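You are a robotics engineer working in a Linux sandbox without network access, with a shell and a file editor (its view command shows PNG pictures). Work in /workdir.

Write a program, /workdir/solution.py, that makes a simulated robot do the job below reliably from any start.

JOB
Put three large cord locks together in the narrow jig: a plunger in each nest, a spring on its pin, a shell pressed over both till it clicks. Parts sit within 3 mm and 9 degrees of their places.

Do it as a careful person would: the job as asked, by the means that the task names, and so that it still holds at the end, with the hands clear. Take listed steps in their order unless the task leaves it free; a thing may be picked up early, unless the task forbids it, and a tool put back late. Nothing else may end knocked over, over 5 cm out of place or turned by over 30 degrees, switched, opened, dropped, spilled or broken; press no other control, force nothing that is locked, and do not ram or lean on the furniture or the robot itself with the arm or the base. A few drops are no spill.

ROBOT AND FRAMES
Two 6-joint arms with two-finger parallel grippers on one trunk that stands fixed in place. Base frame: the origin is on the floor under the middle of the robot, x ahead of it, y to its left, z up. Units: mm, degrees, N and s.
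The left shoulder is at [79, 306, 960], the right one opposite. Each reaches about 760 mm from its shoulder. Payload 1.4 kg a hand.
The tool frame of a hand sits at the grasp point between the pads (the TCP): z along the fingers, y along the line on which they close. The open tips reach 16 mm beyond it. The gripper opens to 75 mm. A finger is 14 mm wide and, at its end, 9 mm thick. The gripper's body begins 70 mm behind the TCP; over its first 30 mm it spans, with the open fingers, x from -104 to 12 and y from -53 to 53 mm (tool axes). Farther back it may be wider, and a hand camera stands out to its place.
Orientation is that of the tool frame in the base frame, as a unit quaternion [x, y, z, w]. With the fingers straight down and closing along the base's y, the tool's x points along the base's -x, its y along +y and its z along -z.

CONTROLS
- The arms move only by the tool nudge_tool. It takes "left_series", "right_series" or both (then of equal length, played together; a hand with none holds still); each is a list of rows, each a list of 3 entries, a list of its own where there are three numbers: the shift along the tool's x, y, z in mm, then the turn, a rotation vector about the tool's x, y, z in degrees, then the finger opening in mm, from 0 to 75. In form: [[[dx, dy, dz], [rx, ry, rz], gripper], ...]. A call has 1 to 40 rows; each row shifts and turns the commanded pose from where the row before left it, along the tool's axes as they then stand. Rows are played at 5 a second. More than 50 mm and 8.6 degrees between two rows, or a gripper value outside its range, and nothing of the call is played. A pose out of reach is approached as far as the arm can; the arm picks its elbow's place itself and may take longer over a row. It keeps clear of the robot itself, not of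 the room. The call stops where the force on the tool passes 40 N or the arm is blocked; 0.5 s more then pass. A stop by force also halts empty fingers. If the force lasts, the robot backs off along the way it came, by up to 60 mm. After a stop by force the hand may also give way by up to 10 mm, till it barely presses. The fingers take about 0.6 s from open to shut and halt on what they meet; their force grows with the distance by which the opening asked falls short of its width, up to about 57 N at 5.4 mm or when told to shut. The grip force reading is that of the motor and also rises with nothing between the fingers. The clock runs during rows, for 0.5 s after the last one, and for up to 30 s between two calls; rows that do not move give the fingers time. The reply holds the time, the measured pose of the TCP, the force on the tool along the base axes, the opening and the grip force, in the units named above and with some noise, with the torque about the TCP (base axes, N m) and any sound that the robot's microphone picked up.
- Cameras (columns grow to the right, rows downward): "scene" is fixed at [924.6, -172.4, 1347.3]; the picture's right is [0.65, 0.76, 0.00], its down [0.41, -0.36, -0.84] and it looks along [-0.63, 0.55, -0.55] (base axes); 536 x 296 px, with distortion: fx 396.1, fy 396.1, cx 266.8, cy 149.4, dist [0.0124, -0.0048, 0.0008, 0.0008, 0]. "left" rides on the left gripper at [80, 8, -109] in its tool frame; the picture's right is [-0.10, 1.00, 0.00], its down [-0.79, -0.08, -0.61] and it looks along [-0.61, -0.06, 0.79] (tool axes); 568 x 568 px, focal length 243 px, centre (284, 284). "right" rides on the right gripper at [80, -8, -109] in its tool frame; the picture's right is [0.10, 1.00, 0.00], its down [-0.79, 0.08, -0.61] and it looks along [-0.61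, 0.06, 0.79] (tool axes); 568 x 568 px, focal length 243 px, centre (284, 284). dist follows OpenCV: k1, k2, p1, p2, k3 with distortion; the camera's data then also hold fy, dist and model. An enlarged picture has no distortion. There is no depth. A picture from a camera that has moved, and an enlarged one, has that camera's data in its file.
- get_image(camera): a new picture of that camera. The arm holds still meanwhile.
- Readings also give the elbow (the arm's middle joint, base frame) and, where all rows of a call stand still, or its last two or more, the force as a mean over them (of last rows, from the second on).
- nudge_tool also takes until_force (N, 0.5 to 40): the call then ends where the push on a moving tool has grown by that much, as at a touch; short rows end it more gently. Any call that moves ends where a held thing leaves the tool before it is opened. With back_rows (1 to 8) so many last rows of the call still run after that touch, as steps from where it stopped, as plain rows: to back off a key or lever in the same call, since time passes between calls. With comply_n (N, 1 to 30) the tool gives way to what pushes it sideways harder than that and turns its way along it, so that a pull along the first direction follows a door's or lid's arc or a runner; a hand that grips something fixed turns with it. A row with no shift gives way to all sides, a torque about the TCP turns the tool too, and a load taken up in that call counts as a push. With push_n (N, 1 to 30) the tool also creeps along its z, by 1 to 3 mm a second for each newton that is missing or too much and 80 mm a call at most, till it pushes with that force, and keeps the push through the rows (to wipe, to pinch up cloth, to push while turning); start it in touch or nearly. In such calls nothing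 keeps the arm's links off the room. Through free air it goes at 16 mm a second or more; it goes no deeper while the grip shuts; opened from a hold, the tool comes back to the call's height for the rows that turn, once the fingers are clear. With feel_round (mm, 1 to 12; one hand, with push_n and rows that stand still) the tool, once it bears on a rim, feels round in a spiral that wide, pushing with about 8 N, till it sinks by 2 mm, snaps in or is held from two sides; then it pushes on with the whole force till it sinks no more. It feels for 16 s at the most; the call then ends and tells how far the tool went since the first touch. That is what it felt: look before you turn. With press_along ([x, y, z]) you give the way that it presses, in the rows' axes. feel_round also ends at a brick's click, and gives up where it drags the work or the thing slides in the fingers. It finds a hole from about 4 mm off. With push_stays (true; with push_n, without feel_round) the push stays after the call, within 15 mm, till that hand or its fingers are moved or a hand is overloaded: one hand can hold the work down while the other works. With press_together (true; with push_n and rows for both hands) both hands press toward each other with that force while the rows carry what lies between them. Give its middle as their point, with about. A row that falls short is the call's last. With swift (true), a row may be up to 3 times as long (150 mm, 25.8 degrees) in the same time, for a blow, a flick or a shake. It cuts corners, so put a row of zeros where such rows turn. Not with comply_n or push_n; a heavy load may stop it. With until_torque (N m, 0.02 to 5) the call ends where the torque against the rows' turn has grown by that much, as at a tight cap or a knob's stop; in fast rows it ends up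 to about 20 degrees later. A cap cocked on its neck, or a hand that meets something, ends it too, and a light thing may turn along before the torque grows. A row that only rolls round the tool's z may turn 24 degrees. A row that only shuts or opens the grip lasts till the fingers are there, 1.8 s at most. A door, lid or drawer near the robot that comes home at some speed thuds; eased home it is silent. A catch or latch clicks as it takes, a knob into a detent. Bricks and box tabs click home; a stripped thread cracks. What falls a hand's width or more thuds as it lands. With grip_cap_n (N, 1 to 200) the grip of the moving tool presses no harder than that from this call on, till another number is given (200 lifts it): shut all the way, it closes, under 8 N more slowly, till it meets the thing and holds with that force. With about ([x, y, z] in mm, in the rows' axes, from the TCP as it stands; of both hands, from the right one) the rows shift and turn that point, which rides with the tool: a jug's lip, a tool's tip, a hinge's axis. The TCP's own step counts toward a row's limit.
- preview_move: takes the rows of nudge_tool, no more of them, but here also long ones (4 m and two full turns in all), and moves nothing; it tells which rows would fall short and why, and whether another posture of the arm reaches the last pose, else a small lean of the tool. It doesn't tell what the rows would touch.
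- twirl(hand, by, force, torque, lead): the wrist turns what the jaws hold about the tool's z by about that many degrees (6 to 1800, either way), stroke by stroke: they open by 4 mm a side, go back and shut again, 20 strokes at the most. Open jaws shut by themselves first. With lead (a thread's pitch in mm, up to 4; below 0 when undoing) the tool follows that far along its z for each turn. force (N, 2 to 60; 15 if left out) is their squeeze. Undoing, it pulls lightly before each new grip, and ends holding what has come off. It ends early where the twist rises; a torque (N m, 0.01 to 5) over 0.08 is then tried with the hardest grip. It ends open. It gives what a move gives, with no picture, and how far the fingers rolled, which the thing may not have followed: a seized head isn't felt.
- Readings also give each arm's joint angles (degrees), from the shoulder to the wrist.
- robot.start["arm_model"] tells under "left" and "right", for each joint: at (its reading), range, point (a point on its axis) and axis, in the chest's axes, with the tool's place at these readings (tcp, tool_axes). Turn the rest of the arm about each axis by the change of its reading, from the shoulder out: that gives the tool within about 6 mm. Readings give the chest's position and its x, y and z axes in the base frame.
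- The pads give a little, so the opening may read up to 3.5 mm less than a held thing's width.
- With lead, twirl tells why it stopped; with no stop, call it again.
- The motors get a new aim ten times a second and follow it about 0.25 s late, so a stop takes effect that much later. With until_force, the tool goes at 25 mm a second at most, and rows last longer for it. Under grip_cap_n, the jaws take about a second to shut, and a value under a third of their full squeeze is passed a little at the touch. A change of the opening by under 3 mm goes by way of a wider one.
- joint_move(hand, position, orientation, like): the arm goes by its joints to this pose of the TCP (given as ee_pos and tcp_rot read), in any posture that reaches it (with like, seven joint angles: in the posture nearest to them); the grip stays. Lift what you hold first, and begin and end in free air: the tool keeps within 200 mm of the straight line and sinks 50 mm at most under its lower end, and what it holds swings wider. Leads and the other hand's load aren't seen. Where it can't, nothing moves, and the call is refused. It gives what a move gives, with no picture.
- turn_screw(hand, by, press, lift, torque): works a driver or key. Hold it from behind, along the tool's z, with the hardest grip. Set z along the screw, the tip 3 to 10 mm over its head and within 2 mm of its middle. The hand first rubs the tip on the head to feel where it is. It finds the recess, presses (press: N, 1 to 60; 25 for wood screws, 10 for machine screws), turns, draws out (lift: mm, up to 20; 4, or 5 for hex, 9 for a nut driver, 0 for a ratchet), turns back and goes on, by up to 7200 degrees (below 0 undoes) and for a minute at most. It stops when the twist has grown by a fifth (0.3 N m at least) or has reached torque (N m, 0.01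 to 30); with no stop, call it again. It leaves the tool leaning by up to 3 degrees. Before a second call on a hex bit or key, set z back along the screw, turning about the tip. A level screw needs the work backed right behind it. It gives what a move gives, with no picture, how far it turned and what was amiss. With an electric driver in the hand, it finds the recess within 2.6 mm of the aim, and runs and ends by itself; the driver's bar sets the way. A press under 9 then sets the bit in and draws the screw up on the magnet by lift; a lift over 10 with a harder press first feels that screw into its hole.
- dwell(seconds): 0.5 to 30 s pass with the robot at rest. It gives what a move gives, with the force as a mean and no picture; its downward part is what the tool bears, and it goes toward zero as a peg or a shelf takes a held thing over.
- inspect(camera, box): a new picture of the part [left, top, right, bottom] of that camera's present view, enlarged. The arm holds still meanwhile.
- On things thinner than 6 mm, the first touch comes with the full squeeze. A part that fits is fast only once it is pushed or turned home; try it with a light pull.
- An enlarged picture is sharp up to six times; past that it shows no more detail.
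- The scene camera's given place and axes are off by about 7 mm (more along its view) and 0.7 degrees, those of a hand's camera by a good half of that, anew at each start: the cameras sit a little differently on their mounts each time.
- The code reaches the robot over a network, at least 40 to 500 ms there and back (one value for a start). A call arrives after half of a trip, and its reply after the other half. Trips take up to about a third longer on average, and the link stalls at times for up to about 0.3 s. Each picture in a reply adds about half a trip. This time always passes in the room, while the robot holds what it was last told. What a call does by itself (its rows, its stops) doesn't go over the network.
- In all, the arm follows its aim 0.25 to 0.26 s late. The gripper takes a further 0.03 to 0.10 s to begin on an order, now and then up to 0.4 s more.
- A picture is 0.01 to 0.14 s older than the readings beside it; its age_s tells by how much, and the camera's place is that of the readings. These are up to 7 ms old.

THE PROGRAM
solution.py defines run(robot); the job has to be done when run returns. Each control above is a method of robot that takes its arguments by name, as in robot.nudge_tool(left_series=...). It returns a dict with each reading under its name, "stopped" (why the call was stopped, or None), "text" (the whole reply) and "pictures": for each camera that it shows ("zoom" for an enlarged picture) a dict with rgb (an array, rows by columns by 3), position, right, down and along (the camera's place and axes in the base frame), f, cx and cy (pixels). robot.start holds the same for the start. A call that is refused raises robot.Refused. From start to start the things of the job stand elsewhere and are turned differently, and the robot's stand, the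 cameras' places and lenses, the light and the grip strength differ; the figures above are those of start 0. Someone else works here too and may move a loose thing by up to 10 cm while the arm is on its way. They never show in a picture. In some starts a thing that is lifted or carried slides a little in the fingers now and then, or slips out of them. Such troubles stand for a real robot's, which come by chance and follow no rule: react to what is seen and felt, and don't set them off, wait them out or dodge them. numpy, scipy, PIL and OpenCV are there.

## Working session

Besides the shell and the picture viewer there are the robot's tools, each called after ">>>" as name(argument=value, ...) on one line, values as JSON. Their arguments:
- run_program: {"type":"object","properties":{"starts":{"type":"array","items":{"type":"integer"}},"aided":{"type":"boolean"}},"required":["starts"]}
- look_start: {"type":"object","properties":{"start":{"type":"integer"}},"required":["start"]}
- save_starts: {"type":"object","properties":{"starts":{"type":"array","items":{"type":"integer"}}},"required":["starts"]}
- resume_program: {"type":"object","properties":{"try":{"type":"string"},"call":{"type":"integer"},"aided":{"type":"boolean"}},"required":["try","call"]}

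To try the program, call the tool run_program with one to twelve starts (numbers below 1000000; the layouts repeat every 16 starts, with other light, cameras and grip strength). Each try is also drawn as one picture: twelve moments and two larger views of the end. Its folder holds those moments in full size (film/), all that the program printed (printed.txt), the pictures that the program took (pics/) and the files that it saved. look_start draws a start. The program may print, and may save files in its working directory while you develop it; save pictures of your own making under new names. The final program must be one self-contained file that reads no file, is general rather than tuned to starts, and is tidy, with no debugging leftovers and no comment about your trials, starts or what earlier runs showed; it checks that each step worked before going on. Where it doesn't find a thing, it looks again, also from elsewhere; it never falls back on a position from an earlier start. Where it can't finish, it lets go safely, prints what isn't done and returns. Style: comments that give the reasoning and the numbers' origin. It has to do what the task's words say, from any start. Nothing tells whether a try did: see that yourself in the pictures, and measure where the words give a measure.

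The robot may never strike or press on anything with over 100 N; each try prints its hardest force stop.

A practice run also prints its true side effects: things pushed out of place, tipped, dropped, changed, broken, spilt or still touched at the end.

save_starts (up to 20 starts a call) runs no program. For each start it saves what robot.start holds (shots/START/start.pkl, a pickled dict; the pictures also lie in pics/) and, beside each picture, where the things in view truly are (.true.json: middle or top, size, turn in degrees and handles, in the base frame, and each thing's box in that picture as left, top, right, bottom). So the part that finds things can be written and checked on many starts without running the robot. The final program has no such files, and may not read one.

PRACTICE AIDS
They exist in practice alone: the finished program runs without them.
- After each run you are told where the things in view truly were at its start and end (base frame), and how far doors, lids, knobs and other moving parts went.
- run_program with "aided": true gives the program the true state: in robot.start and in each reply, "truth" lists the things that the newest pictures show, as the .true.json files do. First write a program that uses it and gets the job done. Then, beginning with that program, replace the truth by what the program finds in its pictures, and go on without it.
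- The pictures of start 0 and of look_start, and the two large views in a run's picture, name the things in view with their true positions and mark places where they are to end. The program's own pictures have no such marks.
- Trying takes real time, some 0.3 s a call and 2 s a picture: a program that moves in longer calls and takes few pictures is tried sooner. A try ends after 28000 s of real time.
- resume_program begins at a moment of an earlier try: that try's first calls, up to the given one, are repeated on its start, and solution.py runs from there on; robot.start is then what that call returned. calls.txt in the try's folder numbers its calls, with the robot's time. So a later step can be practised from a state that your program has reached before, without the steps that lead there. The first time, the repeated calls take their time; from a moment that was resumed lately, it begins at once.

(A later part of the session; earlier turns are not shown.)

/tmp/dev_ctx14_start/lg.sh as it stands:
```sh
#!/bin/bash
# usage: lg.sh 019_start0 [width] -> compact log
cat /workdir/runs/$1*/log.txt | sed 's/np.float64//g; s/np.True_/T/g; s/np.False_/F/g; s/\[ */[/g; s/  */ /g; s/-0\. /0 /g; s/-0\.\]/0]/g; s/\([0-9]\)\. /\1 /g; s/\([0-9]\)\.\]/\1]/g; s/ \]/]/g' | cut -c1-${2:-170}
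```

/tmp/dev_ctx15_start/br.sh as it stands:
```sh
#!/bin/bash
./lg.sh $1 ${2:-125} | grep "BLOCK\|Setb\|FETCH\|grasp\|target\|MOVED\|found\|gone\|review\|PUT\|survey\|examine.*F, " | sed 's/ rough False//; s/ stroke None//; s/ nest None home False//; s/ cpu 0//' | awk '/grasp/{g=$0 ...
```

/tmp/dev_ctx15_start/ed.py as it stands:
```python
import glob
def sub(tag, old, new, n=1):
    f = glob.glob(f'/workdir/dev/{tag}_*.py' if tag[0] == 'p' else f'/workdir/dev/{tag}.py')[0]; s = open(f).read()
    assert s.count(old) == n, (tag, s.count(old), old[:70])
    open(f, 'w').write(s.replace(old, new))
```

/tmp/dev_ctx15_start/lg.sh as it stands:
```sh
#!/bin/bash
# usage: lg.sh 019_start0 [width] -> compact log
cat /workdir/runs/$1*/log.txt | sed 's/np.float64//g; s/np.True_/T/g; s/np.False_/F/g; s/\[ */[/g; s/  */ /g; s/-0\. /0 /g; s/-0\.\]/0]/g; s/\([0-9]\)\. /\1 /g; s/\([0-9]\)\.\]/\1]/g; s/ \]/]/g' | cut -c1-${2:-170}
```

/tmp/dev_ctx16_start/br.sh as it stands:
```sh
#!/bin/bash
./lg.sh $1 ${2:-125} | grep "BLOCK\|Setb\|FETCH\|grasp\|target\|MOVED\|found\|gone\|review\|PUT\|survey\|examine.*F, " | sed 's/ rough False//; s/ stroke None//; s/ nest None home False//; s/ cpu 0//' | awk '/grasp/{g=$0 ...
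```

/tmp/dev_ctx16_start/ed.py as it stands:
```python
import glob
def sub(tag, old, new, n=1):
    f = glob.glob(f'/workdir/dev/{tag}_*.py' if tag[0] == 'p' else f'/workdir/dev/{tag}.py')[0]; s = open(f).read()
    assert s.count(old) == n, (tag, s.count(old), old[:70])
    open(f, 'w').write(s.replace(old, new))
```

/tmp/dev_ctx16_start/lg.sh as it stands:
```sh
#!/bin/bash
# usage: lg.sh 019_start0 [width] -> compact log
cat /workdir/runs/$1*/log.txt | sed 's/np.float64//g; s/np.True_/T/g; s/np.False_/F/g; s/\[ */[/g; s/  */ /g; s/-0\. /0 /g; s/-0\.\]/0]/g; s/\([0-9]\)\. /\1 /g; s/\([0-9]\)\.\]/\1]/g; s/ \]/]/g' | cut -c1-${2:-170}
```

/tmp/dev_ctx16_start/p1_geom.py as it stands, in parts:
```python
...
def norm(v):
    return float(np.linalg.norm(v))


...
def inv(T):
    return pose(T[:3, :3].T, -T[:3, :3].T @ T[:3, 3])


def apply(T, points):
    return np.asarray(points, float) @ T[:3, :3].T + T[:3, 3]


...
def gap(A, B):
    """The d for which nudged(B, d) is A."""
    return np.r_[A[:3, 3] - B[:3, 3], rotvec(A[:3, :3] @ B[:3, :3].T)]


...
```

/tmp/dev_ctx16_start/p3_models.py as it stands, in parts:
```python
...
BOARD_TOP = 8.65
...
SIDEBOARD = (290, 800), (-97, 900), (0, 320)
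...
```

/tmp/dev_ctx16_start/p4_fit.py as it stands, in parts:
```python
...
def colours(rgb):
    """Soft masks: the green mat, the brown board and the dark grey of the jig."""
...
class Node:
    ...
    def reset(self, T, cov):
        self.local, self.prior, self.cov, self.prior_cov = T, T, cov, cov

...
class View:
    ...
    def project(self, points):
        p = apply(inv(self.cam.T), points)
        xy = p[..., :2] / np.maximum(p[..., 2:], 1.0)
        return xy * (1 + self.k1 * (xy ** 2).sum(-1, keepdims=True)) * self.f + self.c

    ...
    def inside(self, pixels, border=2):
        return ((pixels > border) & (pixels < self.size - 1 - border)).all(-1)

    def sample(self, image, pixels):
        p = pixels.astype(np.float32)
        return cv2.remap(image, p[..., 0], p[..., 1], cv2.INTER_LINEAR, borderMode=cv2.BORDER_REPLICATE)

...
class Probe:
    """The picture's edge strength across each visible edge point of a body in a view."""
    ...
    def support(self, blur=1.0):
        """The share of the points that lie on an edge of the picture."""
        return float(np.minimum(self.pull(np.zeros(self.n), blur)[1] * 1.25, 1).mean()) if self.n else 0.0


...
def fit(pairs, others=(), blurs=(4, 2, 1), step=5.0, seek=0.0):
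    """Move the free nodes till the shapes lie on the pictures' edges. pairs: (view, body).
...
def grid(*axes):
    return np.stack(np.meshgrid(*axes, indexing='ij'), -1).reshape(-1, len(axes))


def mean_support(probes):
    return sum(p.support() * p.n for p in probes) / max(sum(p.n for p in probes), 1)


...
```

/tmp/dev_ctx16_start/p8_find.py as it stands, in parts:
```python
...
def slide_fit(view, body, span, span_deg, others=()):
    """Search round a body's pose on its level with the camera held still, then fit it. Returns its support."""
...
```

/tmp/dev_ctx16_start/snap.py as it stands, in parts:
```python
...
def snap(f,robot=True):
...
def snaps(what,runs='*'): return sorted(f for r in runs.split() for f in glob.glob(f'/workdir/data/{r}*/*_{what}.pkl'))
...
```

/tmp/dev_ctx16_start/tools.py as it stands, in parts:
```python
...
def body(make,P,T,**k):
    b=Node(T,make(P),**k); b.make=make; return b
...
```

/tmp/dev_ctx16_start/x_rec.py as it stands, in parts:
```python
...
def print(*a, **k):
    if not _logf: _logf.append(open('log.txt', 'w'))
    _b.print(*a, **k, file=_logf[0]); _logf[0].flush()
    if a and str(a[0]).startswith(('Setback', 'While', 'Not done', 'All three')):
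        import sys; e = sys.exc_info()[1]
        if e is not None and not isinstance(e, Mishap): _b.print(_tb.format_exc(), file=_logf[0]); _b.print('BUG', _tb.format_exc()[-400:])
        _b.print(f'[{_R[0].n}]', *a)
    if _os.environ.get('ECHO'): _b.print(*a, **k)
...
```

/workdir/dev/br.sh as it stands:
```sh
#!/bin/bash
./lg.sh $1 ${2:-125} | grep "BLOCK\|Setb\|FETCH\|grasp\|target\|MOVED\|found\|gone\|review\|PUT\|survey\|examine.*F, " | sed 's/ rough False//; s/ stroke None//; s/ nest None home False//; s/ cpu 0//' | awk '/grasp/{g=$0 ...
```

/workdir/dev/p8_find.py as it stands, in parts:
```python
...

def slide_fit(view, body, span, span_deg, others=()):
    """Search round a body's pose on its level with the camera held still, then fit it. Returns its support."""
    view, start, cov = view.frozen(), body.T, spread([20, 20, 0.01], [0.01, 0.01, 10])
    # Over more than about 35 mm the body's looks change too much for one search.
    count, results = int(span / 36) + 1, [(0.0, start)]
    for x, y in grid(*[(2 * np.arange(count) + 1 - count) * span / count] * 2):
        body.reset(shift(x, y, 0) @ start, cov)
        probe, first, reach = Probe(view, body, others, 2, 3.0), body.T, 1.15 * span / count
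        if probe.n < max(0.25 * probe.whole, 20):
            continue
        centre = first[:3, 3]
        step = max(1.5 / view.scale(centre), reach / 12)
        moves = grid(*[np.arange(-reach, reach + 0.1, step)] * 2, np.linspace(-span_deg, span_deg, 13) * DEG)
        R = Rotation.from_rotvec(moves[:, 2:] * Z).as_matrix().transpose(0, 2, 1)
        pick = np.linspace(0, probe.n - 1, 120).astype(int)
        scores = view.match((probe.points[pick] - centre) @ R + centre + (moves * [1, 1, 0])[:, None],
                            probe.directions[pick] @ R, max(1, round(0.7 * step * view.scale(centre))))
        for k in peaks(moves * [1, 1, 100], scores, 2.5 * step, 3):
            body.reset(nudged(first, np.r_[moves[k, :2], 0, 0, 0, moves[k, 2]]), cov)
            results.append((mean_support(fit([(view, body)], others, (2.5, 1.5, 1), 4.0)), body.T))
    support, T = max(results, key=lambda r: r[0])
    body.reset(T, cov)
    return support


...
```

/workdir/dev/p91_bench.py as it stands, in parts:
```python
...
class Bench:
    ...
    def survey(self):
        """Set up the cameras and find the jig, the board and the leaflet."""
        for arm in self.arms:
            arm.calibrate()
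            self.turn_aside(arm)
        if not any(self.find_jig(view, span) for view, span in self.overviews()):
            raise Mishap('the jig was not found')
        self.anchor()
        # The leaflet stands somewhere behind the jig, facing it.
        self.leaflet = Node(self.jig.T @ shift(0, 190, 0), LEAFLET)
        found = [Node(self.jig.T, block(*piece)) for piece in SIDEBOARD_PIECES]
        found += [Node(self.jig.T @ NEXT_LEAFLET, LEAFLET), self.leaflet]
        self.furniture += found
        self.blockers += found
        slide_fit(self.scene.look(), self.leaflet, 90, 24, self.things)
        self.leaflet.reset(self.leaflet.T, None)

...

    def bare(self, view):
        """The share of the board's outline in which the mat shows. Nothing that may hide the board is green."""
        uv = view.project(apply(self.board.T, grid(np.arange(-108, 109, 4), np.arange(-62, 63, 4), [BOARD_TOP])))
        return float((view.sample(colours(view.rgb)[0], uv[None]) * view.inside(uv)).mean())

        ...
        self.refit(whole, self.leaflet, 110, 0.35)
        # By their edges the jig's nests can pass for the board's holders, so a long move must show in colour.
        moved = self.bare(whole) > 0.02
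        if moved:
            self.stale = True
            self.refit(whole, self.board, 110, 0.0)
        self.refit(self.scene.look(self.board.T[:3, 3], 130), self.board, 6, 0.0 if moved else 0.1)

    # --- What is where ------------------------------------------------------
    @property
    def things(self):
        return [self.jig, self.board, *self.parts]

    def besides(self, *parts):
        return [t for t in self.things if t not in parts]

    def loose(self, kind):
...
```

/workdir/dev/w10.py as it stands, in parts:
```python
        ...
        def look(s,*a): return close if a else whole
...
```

View /workdir/pics/m.png

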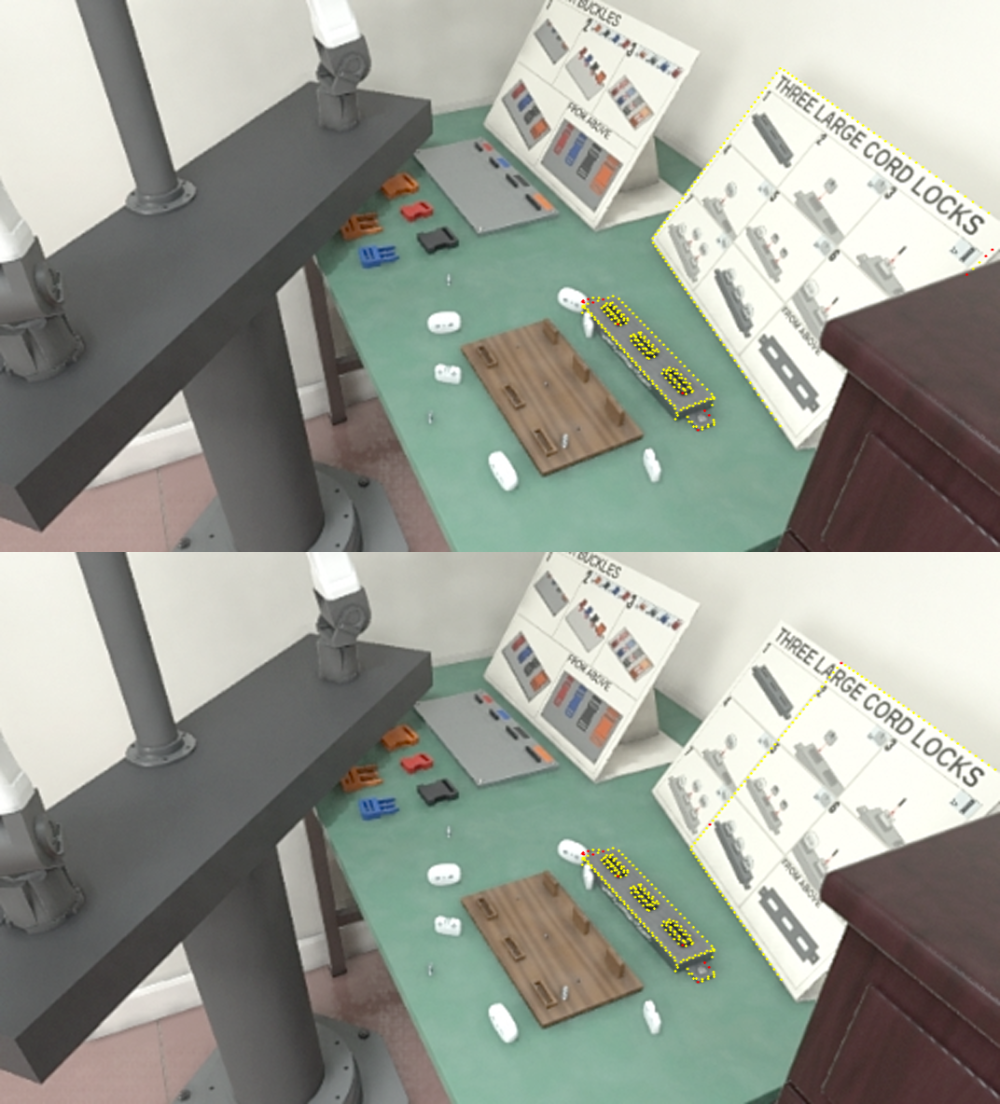

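```bash
cd /workdir/dev; cat > /tmp/edit1.py <<'EOF'
from ed import sub
sub('p8', '''def slide_fit(view, body, span, span_deg, others=()):
    """Search round a body's pose on its level with the camera held still, then fit it. Returns its support."""
''', '''def slide_fit(view, body, span, span_deg, others=(), possible=lambda view, body: True):
    """Search round a body's pose on its level with the camera held still, then fit it. Returns its support."""
''')
sub('p8', '''            results.append((mean_support(fit([(view, body)], others, (2.5, 1.5, 1), 4.0)), body.T))
''', '''            support = mean_support(fit([(view, body)], others, (2.5, 1.5, 1), 4.0))
            results += [(support, body.T)] * possible(view, body)
''')
old = open('p91_bench.py').read()
a = old.index('    def bare(self'); b = old.index('    # --- What is where')
sub('p91', old[a:b], '''    def possible(self, view, thing):
        """Whether the leaflet or the board can be where it is put: edges alone may mislead."""
        if thing is self.leaflet:
            # A printed line can pass for its side, but that would put it into the sideboard.
            return bool(apply(inv(self.jig.T) @ thing.T, thing.shape.corners)[:, 0].max() < SIDEBOARD[0][0] + 20)
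        # The jig's nests can pass for the board's holders, but then the mat would show within its outline.
        uv = view.project(apply(thing.T, grid(np.arange(-108, 109, 4), np.arange(-62, 63, 4), [BOARD_TOP])))
        return bool((view.sample(colours(view.rgb)[0], uv[None]) * view.inside(uv)).mean() < 0.02)

    def refit(self, view, thing, span, gain):
        """Search so many mm round a thing for a place where it gains that much support."""
        probe, T = Probe(view, thing, self.things, 4, 4.0), thing.T
        if probe.n > 0.3 * probe.whole and probe.support() + gain < 1:
            if slide_fit(view, thing, span, span / 4, self.things, self.possible) > max(probe.support() + gain, 0.7):
                self.stale |= norm(gap(thing.T, T)[:3]) > 6
                T = thing.T
            thing.reset(T, None)

    def track(self):
        """Follow the board and the leaflet: they stand loose, so they may be pushed, or moved by up to 100 mm."""
        whole = self.scene.look()
        self.refit(whole, self.leaflet, 110, 0.3)
        moved = not self.possible(whole, self.board)
        if moved:
            self.stale = True
            self.refit(whole, self.board, 110, 0.0)
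        self.refit(self.scene.look(self.board.T[:3, 3], 130), self.board, 6, 0.0 if moved else 0.1)

''')
sub('p91', 'slide_fit(self.scene.look(), self.leaflet, 90, 24, self.things)', 'slide_fit(self.scene.look(), self.leaflet, 90, 24, self.things, self.possible)')
EOF
PYTHONPATH=. python /tmp/edit1.py
(OMP_NUM_THREADS=1 timeout 250 python w10.py 0; OMP_NUM_THREADS=1 timeout 200 python w10.py 2) > /tmp/o0.txt 2>&1 & OMP_NUM_THREADS=1 timeout 250 python w10.py 1 > /tmp/o1.txt 2>&1; wait; cat /tmp/o0.txt /tmp/o1.txt | sed 's/  */ /g' | grep -v "none.*board \[0. 0. 0.\] \[0. 0. 0.\] leaf \[0. 0. 0.\] \[0. 0. 0.\] False"; cat > w12.py <<'EOF'
from snap import *
for run in sorted(set(f.split('/')[-2] for f in snaps('review'))):
    job,a,k=snap(snaps('review',run)[0]); B=job.bench
    print(run, apply(inv(B.jig.T) @ B.leaflet.T, B.leaflet.shape.corners)[:, 0].max().round())
EOF
python w12.py; ls /workdir/shots | head -50 | tr '\n' ' '
```

```text
039_35:52 confirm none [0. 0. 0.] 0 -> board [60.8 60.5 -0. ] [-0. -0. -3.9] leaf [0. 0. 0.] [0. 0. 0.] True cpu 6.7
039_35:77 confirm none [0. 0. 0.] 0 -> board [ 0.4 -0.7 0. ] [ 0. 0. -0.01] leaf [0. 0. 0.] [0. 0. 0.] True cpu 7.4
039_35:86 confirm none [0. 0. 0.] 0 -> board [ 0.4 -0.7 0. ] [ 0. 0. -0.01] leaf [0. 0. 0.] [0. 0. 0.] True cpu 7.3
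028_20:304 confirm board [-69. -73. 0.] 13 -> board [ 0.2 -0. -0. ] [0. 0. 0.04] leaf [0. 0. 0.] [0. 0. 0.] True cpu 7.2
028_20:304 confirm leaf [-8. -0. 0.] 1 -> board [0. 0. 0.] [0. 0. 0.] leaf [-4.5 6.6 -0. ] [-0. 0. 0.53] False cpu 0.3
028_20:436 confirm board [-55. -23. 0.] -18 -> board [ 0.2 -0. -0. ] [ 0. -0. 0.04] leaf [0. 0. 0.] [0. 0. 0.] True cpu 6.4
028_20:436 confirm leaf [-45. -40. 0.] 6 -> board [0. 0. 0.] [0. 0. 0.] leaf [-0.6 1.3 -0. ] [-0. 0. -0.16] True cpu 4.5
028_20:440 confirm board [-8. -2. 0.] 0 -> board [ 0.2 -0. -0. ] [0. 0. 0.04] leaf [0. 0. 0.] [0. 0. 0.] True cpu 6.6
028_20:440 confirm leaf [ 18. -24. 0.] -2 -> board [0. 0. 0.] [0. 0. 0.] leaf [0. 0. 0.] [ 0. 0. -0.02] True cpu 4.3
029_37:326 _review board [8. 2. 0.] 1 -> board [0.1 0. 0. ] [ 0. 0. -0.] leaf [0. 0. 0.] [0. 0. 0.] True cpu 0.3
029_37:326 _review leaf [-12. -28. 0.] -6 -> board [0. 0. 0.] [0. 0. 0.] leaf [ 0.1 -0.3 0. ] [0. 0. 0.04] True cpu 4.5
029_37:491 _review board [ 0. -8. 0.] 2 -> board [0.1 0. 0. ] [0. 0. 0.02] leaf [0. 0. 0.] [0. 0. 0.] True cpu 7.2
029_37:491 _review leaf [13. -8. 0.] -2 -> board [0. 0. 0.] [0. 0. 0.] leaf [ 4.2 -14.4 0. ] [ 0. -0. -1.82] False cpu 0.0
029_37:521 _review board [-11. -99. 0.] 8 -> board [ 0.1 0. -0. ] [0. 0. 0.01] leaf [0. 0. 0.] [0. 0. 0.] True cpu 6.3
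029_37:521 _review leaf [-100. -9. 0.] -16 -> board [0. 0. 0.] [0. 0. 0.] leaf [-0. 0. -0.] [ 0. -0. -0.01] True cpu 4.0
029_44:346 confirm board [ 99. -12. 0.] 7 -> board [-0.2 0.6 0. ] [-0. -0. 0.02] leaf [0. 0. 0.] [0. 0. 0.] True cpu 4.9
029_44:346 confirm leaf [ 8. -2. 0.] 1 -> board [0. 0. 0.] [0. 0. 0.] leaf [-1.1 -7.9 0. ] [-0. 0. 0.77] False cpu 0.3
037_34:293 _review board [ 1. -15. 0.] 1 -> board [ 0.2 -0.3 0. ] [0. 0. 0.01] leaf [0. 0. 0.] [0. 0. 0.] True cpu 4.8
037_34:293 _review leaf [15. -3. 0.] -1 -> board [0. 0. 0.] [0. 0. 0.] leaf [ 5.8 -13.8 0. ] [ 0. -0. -0.62] False cpu 0.0
038_47:11 _review board [ 6. -14. 0.] 3 -> board [ 0.3 -0.5 0. ] [0. 0. 0.04] leaf [0. 0. 0.] [0. 0. 0.] True cpu 6.4
038_47:11 _review leaf [ -1. -100. 0.] 8 -> board [0. 0. 0.] [0. 0. 0.] leaf [-0.1 0.1 -0. ] [ 0. 0. -0.02] True cpu 5.0
028_20:346 confirm board [15. 2. 0.] -4 -> board [ 0.2 -0.3 0. ] [ 0. -0. 0.24] leaf [0. 0. 0.] [0. 0. 0.] True cpu 8.7
028_20:346 confirm leaf [30. 4. 0.] -4 -> board [0. 0. 0.] [0. 0. 0.] leaf [ 0.5 -0.9 0. ] [0. 0. 0.09] True cpu 5.6
028_20:664 confirm board [ 94. -33. 0.] -4 -> board [-0. 0.4 0. ] [0. 0. 0.01] leaf [0. 0. 0.] [0. 0. 0.] True cpu 9.3
028_20:664 confirm leaf [ 3. -15. 0.] -5 -> board [0. 0. 0.] [0. 0. 0.] leaf [-11. -10.2 0. ] [ 0. -0. -4.72] False cpu 5.6
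028_20:712 _review board [ 14. -99. 0.] -7 -> board [-0. 0.4 0. ] [0. 0. 0.02] leaf [0. 0. 0.] [0. 0. 0.] True cpu 7.9
028_20:712 _review leaf [ 53. -28. 0.] -8 -> board [0. 0. 0.] [0. 0. 0.] leaf [-0. 0.1 0. ] [ 0. -0. -0.02] True cpu 5.1
028_22:62 confirm board [-4. -1. 0.] 0 -> board [0.3 0. 0. ] [ 0. 0. -0.08] leaf [0. 0. 0.] [0. 0. 0.] False cpu 0.4
028_22:62 confirm leaf [-13. -7. 0.] -2 -> board [0. 0. 0.] [0. 0. 0.] leaf [-14.6 3.4 0. ] [-0. 0. -2.38] False cpu 0.0
028_22:504 confirm board [-3. -3. 0.] 0 -> board [ 0.3 -0. 0. ] [ 0. 0. -0.03] leaf [0. 0. 0.] [0. 0. 0.] False cpu 0.3
028_22:504 confirm leaf [58. 14. 0.] 18 -> board [0. 0. 0.] [0. 0. 0.] leaf [ 0.1 -0.2 -0. ] [ 0. -0. 0.05] True cpu 4.9
029_37:265 _review board [ 1. -4. 0.] -1 -> board [0.1 0. 0. ] [0. 0. 0.01] leaf [0. 0. 0.] [0. 0. 0.] False cpu 0.3
029_37:265 _review leaf [-57. -17. 0.] 19 -> board [0. 0. 0.] [0. 0. 0.] leaf [ 0.1 -0.3 -0. ] [0. 0. 0.03] True cpu 4.0
029_37:491 _review board [-15. -2. 0.] 1 -> board [ 0.1 0. -0. ] [0. 0. 0.01] leaf [0. 0. 0.] [0. 0. 0.] True cpu 6.9
029_37:491 _review leaf [ 26. -15. 0.] 2 -> board [0. 0. 0.] [0. 0. 0.] leaf [ 8.4 -28.8 0. ] [-0. 0. 2.26] False cpu 0.0
029_44:1184 confirm board [-59. 10. 0.] 1 -> board [-0. 0.7 -0. ] [-0. -0. 0.05] leaf [0. 0. 0.] [0. 0. 0.] True cpu 5.9
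029_44:1184 confirm leaf [-15. -99. 0.] -18 -> board [0. 0. 0.] [0. 0. 0.] leaf [-0.4 0.1 -0. ] [-0. -0. -0.04] True cpu 4.5
036_39:36 confirm board [15. -4. 0.] 1 -> board [-0.3 0.9 0. ] [ 0. -0. 0.1] leaf [0. 0. 0.] [0. 0. 0.] True cpu 6.3
036_39:36 confirm leaf [-24. -19. 0.] 7 -> board [0. 0. 0.] [0. 0. 0.] leaf [-16.5 25.1 0. ] [ 0. -0. 6.8] False cpu 5.4
0 1 10 11 12 13 14 15 2 3 4 5 6 7 8 9 Traceback (most recent call last):
  File "/workdir/dev/w12.py", line 3, in <module>
    job,a,k=snap(snaps('review',run)[0]); B=job.bench
            ~~~~^^^^^^^^^^^^^^^^^^^^^^^^
  File "/workdir/dev/snap.py", line 22, in snap
    run=f.split('/')[-2]; n=int(f.split('/')[-1][:4]); R=Fake(run,n) if robot else None
                                                         ~~~~^^^^^^^
  File "/workdir/dev/snap.py", line 10, in __init__
    def __init__(s,run,n): s.start,s.L=calls(run); s.n=n
                                       ~~~~~^^^^^
  File "/workdir/dev/snap.py", line 6, in calls
    _recs.clear(); _recs[run]=loadrec(run)
                              ~~~~~~~^^^^^
  File "/workdir/dev/tools.py", line 77, in loadrec
    for fn in sorted(glob.glob(glob.glob(f'/workdir/runs/{run}*/rec.pkl')[0]+'*'),key=lambda s:(len(s),s)):
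                               ~~~~~~~~~~~~~~~~~~~~~~~~~~~~~~~~~~~~~~~~~~^^^
IndexError: list index out of range
```

```bash
cd /workdir/runs/039_start46; ls | head -30; ls pics | head -5; ls pics | wc -l; head -c 1500 calls.txt; echo; cat /workdir/dev/mk.sh; cat /workdir/dev/e20.py; df -h /workdir | tail -1
```

```text
calls.txt
film
film.png
log.txt
n0028.jpg
n0461.jpg
pics
printed.txt
rec.pkl
rec.pkl.1
rec.pkl.2
rec.pkl.3
rec.pkl.4
rec.pkl.5
rec.pkl.6
solution.py
w0036.jpg
w0039.jpg
w0042.jpg
w0046.jpg
w0050.jpg
w0054.jpg
w0057.jpg
w0061.jpg
w0067.jpg
w0072.jpg
w0075.jpg
w0078.jpg
w0082.jpg
w0086.jpg
000_left.json
000_left.png
000_right.json
000_right.png
000_scene.json
598
1 1.7 s nudge_tool
2 2.0 s inspect
3 5.1 s nudge_tool
4 6.8 s nudge_tool
5 7.1 s inspect
6 11.5 s nudge_tool
7 11.8 s get_image
8 13.4 s inspect
9 20.8 s inspect
10 21.2 s inspect
11 22.1 s get_image
12 28.2 s get_image
13 28.9 s inspect
14 30.1 s inspect
15 30.5 s inspect
16 30.9 s inspect
17 31.4 s inspect
18 31.8 s inspect
19 32.2 s inspect
20 32.6 s inspect
21 33.0 s inspect
22 33.4 s inspect
23 33.9 s inspect
24 34.3 s inspect
25 34.8 s inspect
26 35.2 s inspect
27 35.6 s inspect
28 36.1 s inspect
29 62.5 s nudge_tool
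30 62.8 s get_image
31 67.8 s nudge_tool
32 68.0 s get_image
33 68.8 s get_image
34 69.2 s inspect
35 70.0 s inspect
36 70.4 s inspect
37 75.6 s nudge_tool
38 75.9 s inspect
39 76.3 s inspect
40 81.5 s nudge_tool
41 81.9 s inspect
42 82.3 s inspect
43 85.3 s nudge_tool
44 87.9 s nudge_tool
45 88.2 s inspect
46 88.7 s inspect
47 94.5 s nudge_tool
48 94.8 s get_image
49 95.5 s inspect
50 96.0 s inspect
51 100.6 s nudge_tool
52 103.3 s nudge_tool
53 103.6 s inspect
54 104.0 s inspect
55 110.9 s nudge_tool
56 111.2 s inspect
57 111.6 s inspect
58 115.3 s nudge_tool
59 118.2 s nudge_tool
60 118.5 s inspect
61 119.0 s inspect
62 129.7 s nudge_tool
63 130.0 s get_image
64 130.7 s get_image
65 131.2 s inspect
66 132.0 s inspect
67 132.4 s inspect
68 139.5 s nudge_tool
69 139.9 s get_image
70 143.2 s nudge_tool
71 143.5 s inspect
72 144.0 s inspect
73 148.2 s nudge_tool
74 148.5 s inspect
75 148.9 s inspect
76 154.0 s nudge_tool
77 154.3 s inspect
78 154.7 s inspect
#!/bin/bash
# usage: mk.sh eN.py  -> experiment build ; mk.sh -> final build
cd /workdir/dev
if [ -n "$1" ]; then cat p[0-9]*_*.py x_rec.py x_exp.py "$@" > ../solution.py; else cat p[0-9]*_*.py > ../solution.py; fi
python -m py_compile ../solution.py
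class _Enough(BaseException): pass
def limited(job, seconds, setbacks):
    real = Job.advance
    def adv(s):
        if _R[0].t > seconds or sum(s.setbacks.values()) > setbacks: print('LIMIT'); _b.print('LIMIT'); raise _Enough()
        return real(s)
    Job.advance = adv
    try: job.work()
    except _Enough: pass
    job.finish()
    import resource
    print('END', _R[0].n, _R[0].t); _b.print('calls', _R[0].n, 'time', _R[0].t, 'setbacks', dict(job.setbacks), 'MB', resource.getrusage(0).ru_maxrss // 1024, 'cpu', round(_time.process_time()))
def run(robot, old=None):
    limited(begin(robot, old), 2300, 9)
/dev/vda        252G   11G   72G  13% /
```

```bash
cd /workdir/dev; ./mk.sh e20.py; pgrep -af "dump.py|w10"
```

```text
(no output)
```

>>> run_program(starts=[100,101])

```text
start 100: the program ran to its end; ended at 927 s after 434 calls; force stops 0; side effects: none; picture: runs/040_start100/film.png
truly, at the start (base frame, mm): large lock plunger middle [407.0, -82.0, 752.0], turned -172.0 degrees; large lock plunger middle [662.0, -135.0, 752.0], turned -60.0 degrees; large lock plunger middle [543.0, 65.0, 752.0], turned 114.0 degrees; large lock shell middle [367.0, 1.0, 754.0], turned -157.0 degrees; large lock shell middle [518.0, -198.0, 754.0], turned 139.0 degrees; large lock shell middle [512.0, 105.0, 754.0], turned 170.0 degrees; buckle socket half middle [276.0, 187.0, 746.0], turned -43.0 degrees; buckle prong half middle [211.0, 120.0, 746.0], turned -53.0 degrees; buckle socket half middle [211.0, 253.0, 746.0], turned -37.0 degrees; buckle prong half middle [146.0, 185.0, 746.0], turned -51.0 degrees; buckle socket half middle [146.0, 318.0, 746.0], turned -40.0 degrees; lock parts board middle [523.0, -59.0, 756.0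], turned -45.0 degrees; leaflet middle [413.0, 519.0, 873.0], turned -45.0 degrees
truly, at the end (base frame, mm): large lock plunger middle [620.0, 37.0, 770.0], turned -45.0 degrees; large lock spring middle [572.0, 86.0, 781.0], turned 51.0 degrees; large lock plunger middle [572.0, 85.0, 770.0], turned 135.0 degrees; large lock shell middle [572.0, 85.0, 779.0], turned 135.0 degrees; large lock shell middle [668.0, -11.0, 779.0], turned 136.0 degrees; large lock shell middle [620.0, 37.0, 779.0], turned 136.0 degrees; leaflet middle [413.0, 519.0, 873.0], turned -45.0 degrees; buckle socket half middle [146.0, 318.0, 746.0], turned -40.0 degrees; buckle socket half middle [211.0, 253.0, 746.0], turned -37.0 degrees; buckle socket half middle [276.0, 187.0, 746.0], turned -43.0 degrees; buckle prong half middle [146.0, 185.0, 746.0], turned -51.0 degrees
truly, parts that move: first sideboard drawer slides from 0 (shut) to 300 (open) mm: 0 at the start, 0 to 0 on the way, 0 at the end; first sideboard door turns from 0 (shut) to 88 (open) degrees: 0 at the start, 0 to 0 on the way, 0 at the end
[434] All three cord locks are put together.
calls 434 time 926.4 setbacks {} MB 311 cpu 283

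start 101: the program ran to its end; ended at 2325 s after 984 calls; force stops 0; side effects: none; picture: runs/040_start101/film.png
truly, at the start (base frame, mm): large lock plunger middle [422.0, 15.0, 752.0], turned -127.0 degrees; large lock plunger middle [437.0, -49.0, 752.0], turned -170.0 degrees; large lock plunger middle [564.0, 52.0, 761.0], turned -53.0 degrees; large lock shell middle [515.0, -166.0, 754.0], turned -119.0 degrees; large lock shell middle [557.0, -192.0, 754.0], turned 111.0 degrees; large lock shell middle [414.0, 73.0, 754.0], turned -75.0 degrees; buckle prong half middle [246.0, 155.0, 746.0], turned -53.0 degrees; buckle socket half middle [312.0, 223.0, 746.0], turned -43.0 degrees; buckle prong half middle [181.0, 220.0, 746.0], turned -51.0 degrees; buckle socket half middle [247.0, 288.0, 746.0], turned -37.0 degrees; buckle prong half middle [115.0, 286.0, 746.0], turned -45.0 degrees; buckle socket half middle [182.0, 353.0, 746.0], turned -40.0 degrees; lock parts board middle [587.0, -15.0, 756.0], turned -41.0 degrees; buckle socket half middle [116.0, 418.0, 746.0], turned -36.0 degrees
truly, at the end (base frame, mm): large lock spring middle [607.0, 121.0, 781.0], turned 114.0 degrees; large lock plunger middle [608.0, 121.0, 770.0], turned -45.0 degrees; large lock shell middle [608.0, 121.0, 779.0], turned -45.0 degrees; large lock shell middle [656.0, 73.0, 779.0], turned 136.0 degrees; large lock shell middle [704.0, 25.0, 779.0], turned -45.0 degrees; buckle socket half middle [116.0, 418.0, 746.0], turned -36.0 degrees; leaflet middle [448.0, 554.0, 873.0], turned -45.0 degrees; buckle socket half middle [182.0, 353.0, 746.0], turned -40.0 degrees; buckle socket half middle [247.0, 288.0, 746.0], turned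 -37.0 degrees; buckle prong half middle [115.0, 286.0, 746.0], turned -45.0 degrees; buckle prong half middle [181.0, 220.0, 746.0], turned -51.0 degrees; buckle socket half middle [312.0, 223.0, 746.0], turned -43.0 degrees
truly, parts that move: first sideboard drawer slides from 0 (shut) to 300 (open) mm: 0 at the start, 0 to 0 on the way, 0 at the end
[214] Setback: the shell has turned in the fingers
[614] Setback: the fingers did not get round the spring
[647] Setback: the fingers did not get round the spring
[684] Setback: the fingers did not get round the spring
[714] Setback: the spring is not where it should be
[751] Setback: the fingers did not get round the spring
[831] Setback: the spring has turned in the fingers
[917] Setback: the shell has turned in the fingers
LIMIT
[984] All three cord locks are put together.
calls 984 time 2325.1 setbacks {2: 1, 0: 7} MB 277 cpu 658
```

```bash
cd /workdir/dev; ./br.sh 040_start101 | cut -c1-170 | head -220
```

```text
survey 11 [669 79 740] board [13.5 -111.4 0] leaflet [-30.2 216.2 0] cpu 14
review t=13
 found shell [69.6 -269.4 14] up [0.1 0 1] doubt 0.0
 found shell [118.2 -258.3 14] up [0.1 0 1] doubt 0.0
 found shell [-171.7 -172.3 14] up [-0.1 0 1] doubt 0.0
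 found plunger [-68.8 -241.7 11.4] up [0 0 1] doubt 0.0
 found plunger [-125 -207.1 11.4] up [0 0 1] doubt 0.0
 found plunger [-50.4 -79.5 20] up [0 0 1] doubt 0.0
 found spring [133.5 -102.8 2.6] up [0 1 0] doubt 0.0
 found spring [-225.2 -15.7 8.4] up [0 0 1] doubt 0.0
 found spring [-128.4 -157 8.4] up [0 0 1] doubt 0.0
FETCH plunger 2 t=13 call 26
 grasp left cost 14.6 (seat 9.9) [-69.3 -241.5 11.5] axis [0 1 0] tilt 56
 target t=104 final True [68.5 0 29.8] up [0 0 1] tilt 57
FETCH spring 2 t=140 call 60
 grasp left cost 5.6 (seat 2.3) [-128.9 -156.5 8] axis [0.9 -0.5 0] tilt 54
 target t=185 final True [68.1 -0.2 41.2] up [0 0 1] tilt 54
FETCH shell 2 t=228 call 98
 grasp left cost 15.4 (seat 6.4) [-171.7 -172 14.2] axis [0 -1 0] tilt 27
 target t=273 final False [-35 -259 14] up [0 0 1] tilt 21
FETCH shell 2 t=296 call 128
 grasp left cost 15.4 (seat 6.4) [-38.8 -260.7 14] axis [0 -1 0] tilt 21
 target t=338 final False [-110 -259 14] up [0 0 1] tilt 15
FETCH shell 2 t=358 call 159
 grasp right cost 15.4 (seat 6.4) [-111.7 -261.7 14.2] axis [0 -1 0] tilt 21
 target t=417 final False [-20 -259 14] up [0 0 1] tilt 15
FETCH shell 2 t=439 call 192
 grasp left cost 10.3 (seat 6.4) [-19 -262.1 14.2] axis [0 -1 0] tilt 49
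 target t=483 final False [-35 -259 14] up [0 0 1] tilt 47 cpu 11
Setback: the shell has turned in the fingers
 target t=510 final True [68.6 -0.4 39.1] up [0 0 1] tilt 56
FETCH plunger 1 t=574 call 244
 grasp left cost 3.2 (seat 0.6) [-125.1 -207.1 11.5] axis [0 -1 0] tilt 45
 target t=607 final True [0 0 29.8] up [0 0 1] tilt 44
FETCH spring 1 t=665 call 286
 grasp left cost 2.9 (seat 0.4) [-225.7 -15.6 8.3] axis [-0.5 0.9 0] tilt 42
 target t=702 final True [0 -0.1 41.1] up [0 0 1] tilt 42
FETCH shell 1 t=742 call 322
 grasp right cost 7.2 (seat 2.1) [118 -258.2 13.9] axis [0 -1 0] tilt 32
 target t=791 final False [-35 -259 14] up [0 0 1] tilt 39
FETCH shell 1 t=820 call 357
 grasp left cost 3.3 (seat 2.1) [-35.6 -259.7 14.4] axis [0 1 0] tilt 52
 target t=865 final True [-0.2 -0.3 39.1] up [0 0 1] tilt 46
 BLOCKED
 BLOCKED
 BLOCKED
FETCH plunger 0 t=1016 call 435
 grasp left cost 17.4 (seat 0.1) [-50.4 -79.7 20.2] axis [0 -1 0] tilt 33 rough True cpu 4
 target t=1080 final True [-68.5 0 29.8] up [0 0 1] tilt 33
FETCH spring 0 t=1112 call 469
 grasp right cost 58.7 (seat 0.1) [132.8 -102.9 2.2] axis [0.8 0 -0.6] tilt 51 stroke [7.39 -27.01 0] cpu 2
 BLOCKED
review t=1355
 gone spring [133.3 -104.2 2.2] up [0 1 0] doubt 0.0
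 found spring [134.6 -107.7 2.6] up [0 1 0] doubt 0.0
FETCH spring 0 t=1362 call 580
 grasp right cost 35.5 (seat 0.1) [133.9 -107.9 2.4] axis [1 0 0] tilt 45 rough True cpu 2
 BLOCKED
 BLOCKED
 BLOCKED
Setback: the fingers did not get round the spring
FETCH spring 0 t=1468 call 615
 grasp right cost 41.8 (seat 0.1) [133.8 -107.8 2.5] axis [1 0 0] tilt 45 rough True cpu 2
 BLOCKED
 BLOCKED
 BLOCKED
Setback: the fingers did not get round the spring
FETCH spring 0 t=1542 call 648
 grasp right cost 47.0 (seat 0.1) [134.6 -109.2 2.6] axis [1 0 0] tilt 45 rough True cpu 2
 BLOCKED
 BLOCKED
 BLOCKED
Setback: the fingers did not get round the spring
FETCH spring 0 t=1626 call 685
 grasp right cost 53.7 (seat 0.1) [134 -109 2.5] axis [1 0 0] tilt 48 rough True cpu 2
 BLOCKED
Setback: the spring is not where it should be
FETCH spring 0 t=1698 call 715
 grasp right cost 58.5 (seat 0.1) [134.4 -112.6 2.6] axis [1 0 0] tilt 48 rough True cpu 2
 BLOCKED
 BLOCKED
 BLOCKED
Setback: the fingers did not get round the spring
FETCH spring 0 t=1779 call 752
 grasp right cost 64.6 (seat 0.1) [133.8 -112.7 2.5] axis [1 0 0] tilt 48 rough True cpu 3
 target t=1834 final False [-35 -259 2.6] up [0 1 0] tilt 48
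FETCH spring 0 t=1860 call 791
 grasp left cost 6.8 (seat 0.1) [-36.8 -259.9 2.7] axis [1 0 0] tilt 48
 target t=1900 final True [-68 0 41.1] up [0 0 -1] tilt 39
 BLOCKED
Setback: the spring has turned in the fingers
 target t=1967 final False [-125 -244 2.6] up [0 1 0] tilt 23 cpu 12
FETCH spring 0 t=2006 call 849
 grasp left cost 6.5 (seat 0.1) [-125.6 -245.1 2.8] axis [1 0 0] tilt 48
 BLOCKED
 target t=2050 final True [-68.3 -0.1 41.2] up [0 0 -1] tilt 40
FETCH shell 0 t=2098 call 890
 grasp left cost 7.9 (seat 1.2) [69.8 -269.3 14.6] axis [1 0 0] tilt 51
 target t=2138 final True [-68.1 0.2 39] up [0 0 1] tilt 51
Setback: the shell has turned in the fingers
 target t=2167 final False [-200 -109 14] up [0 0 1] tilt 54 cpu 12
FETCH shell 0 t=2208 call 938
 grasp left cost 1.9 (seat 1.2) [-198.7 -109 14.3] axis [0 -1 0] tilt 37
 target t=2244 final True [-68.1 0.1 39] up [0 0 1] tilt 30
```

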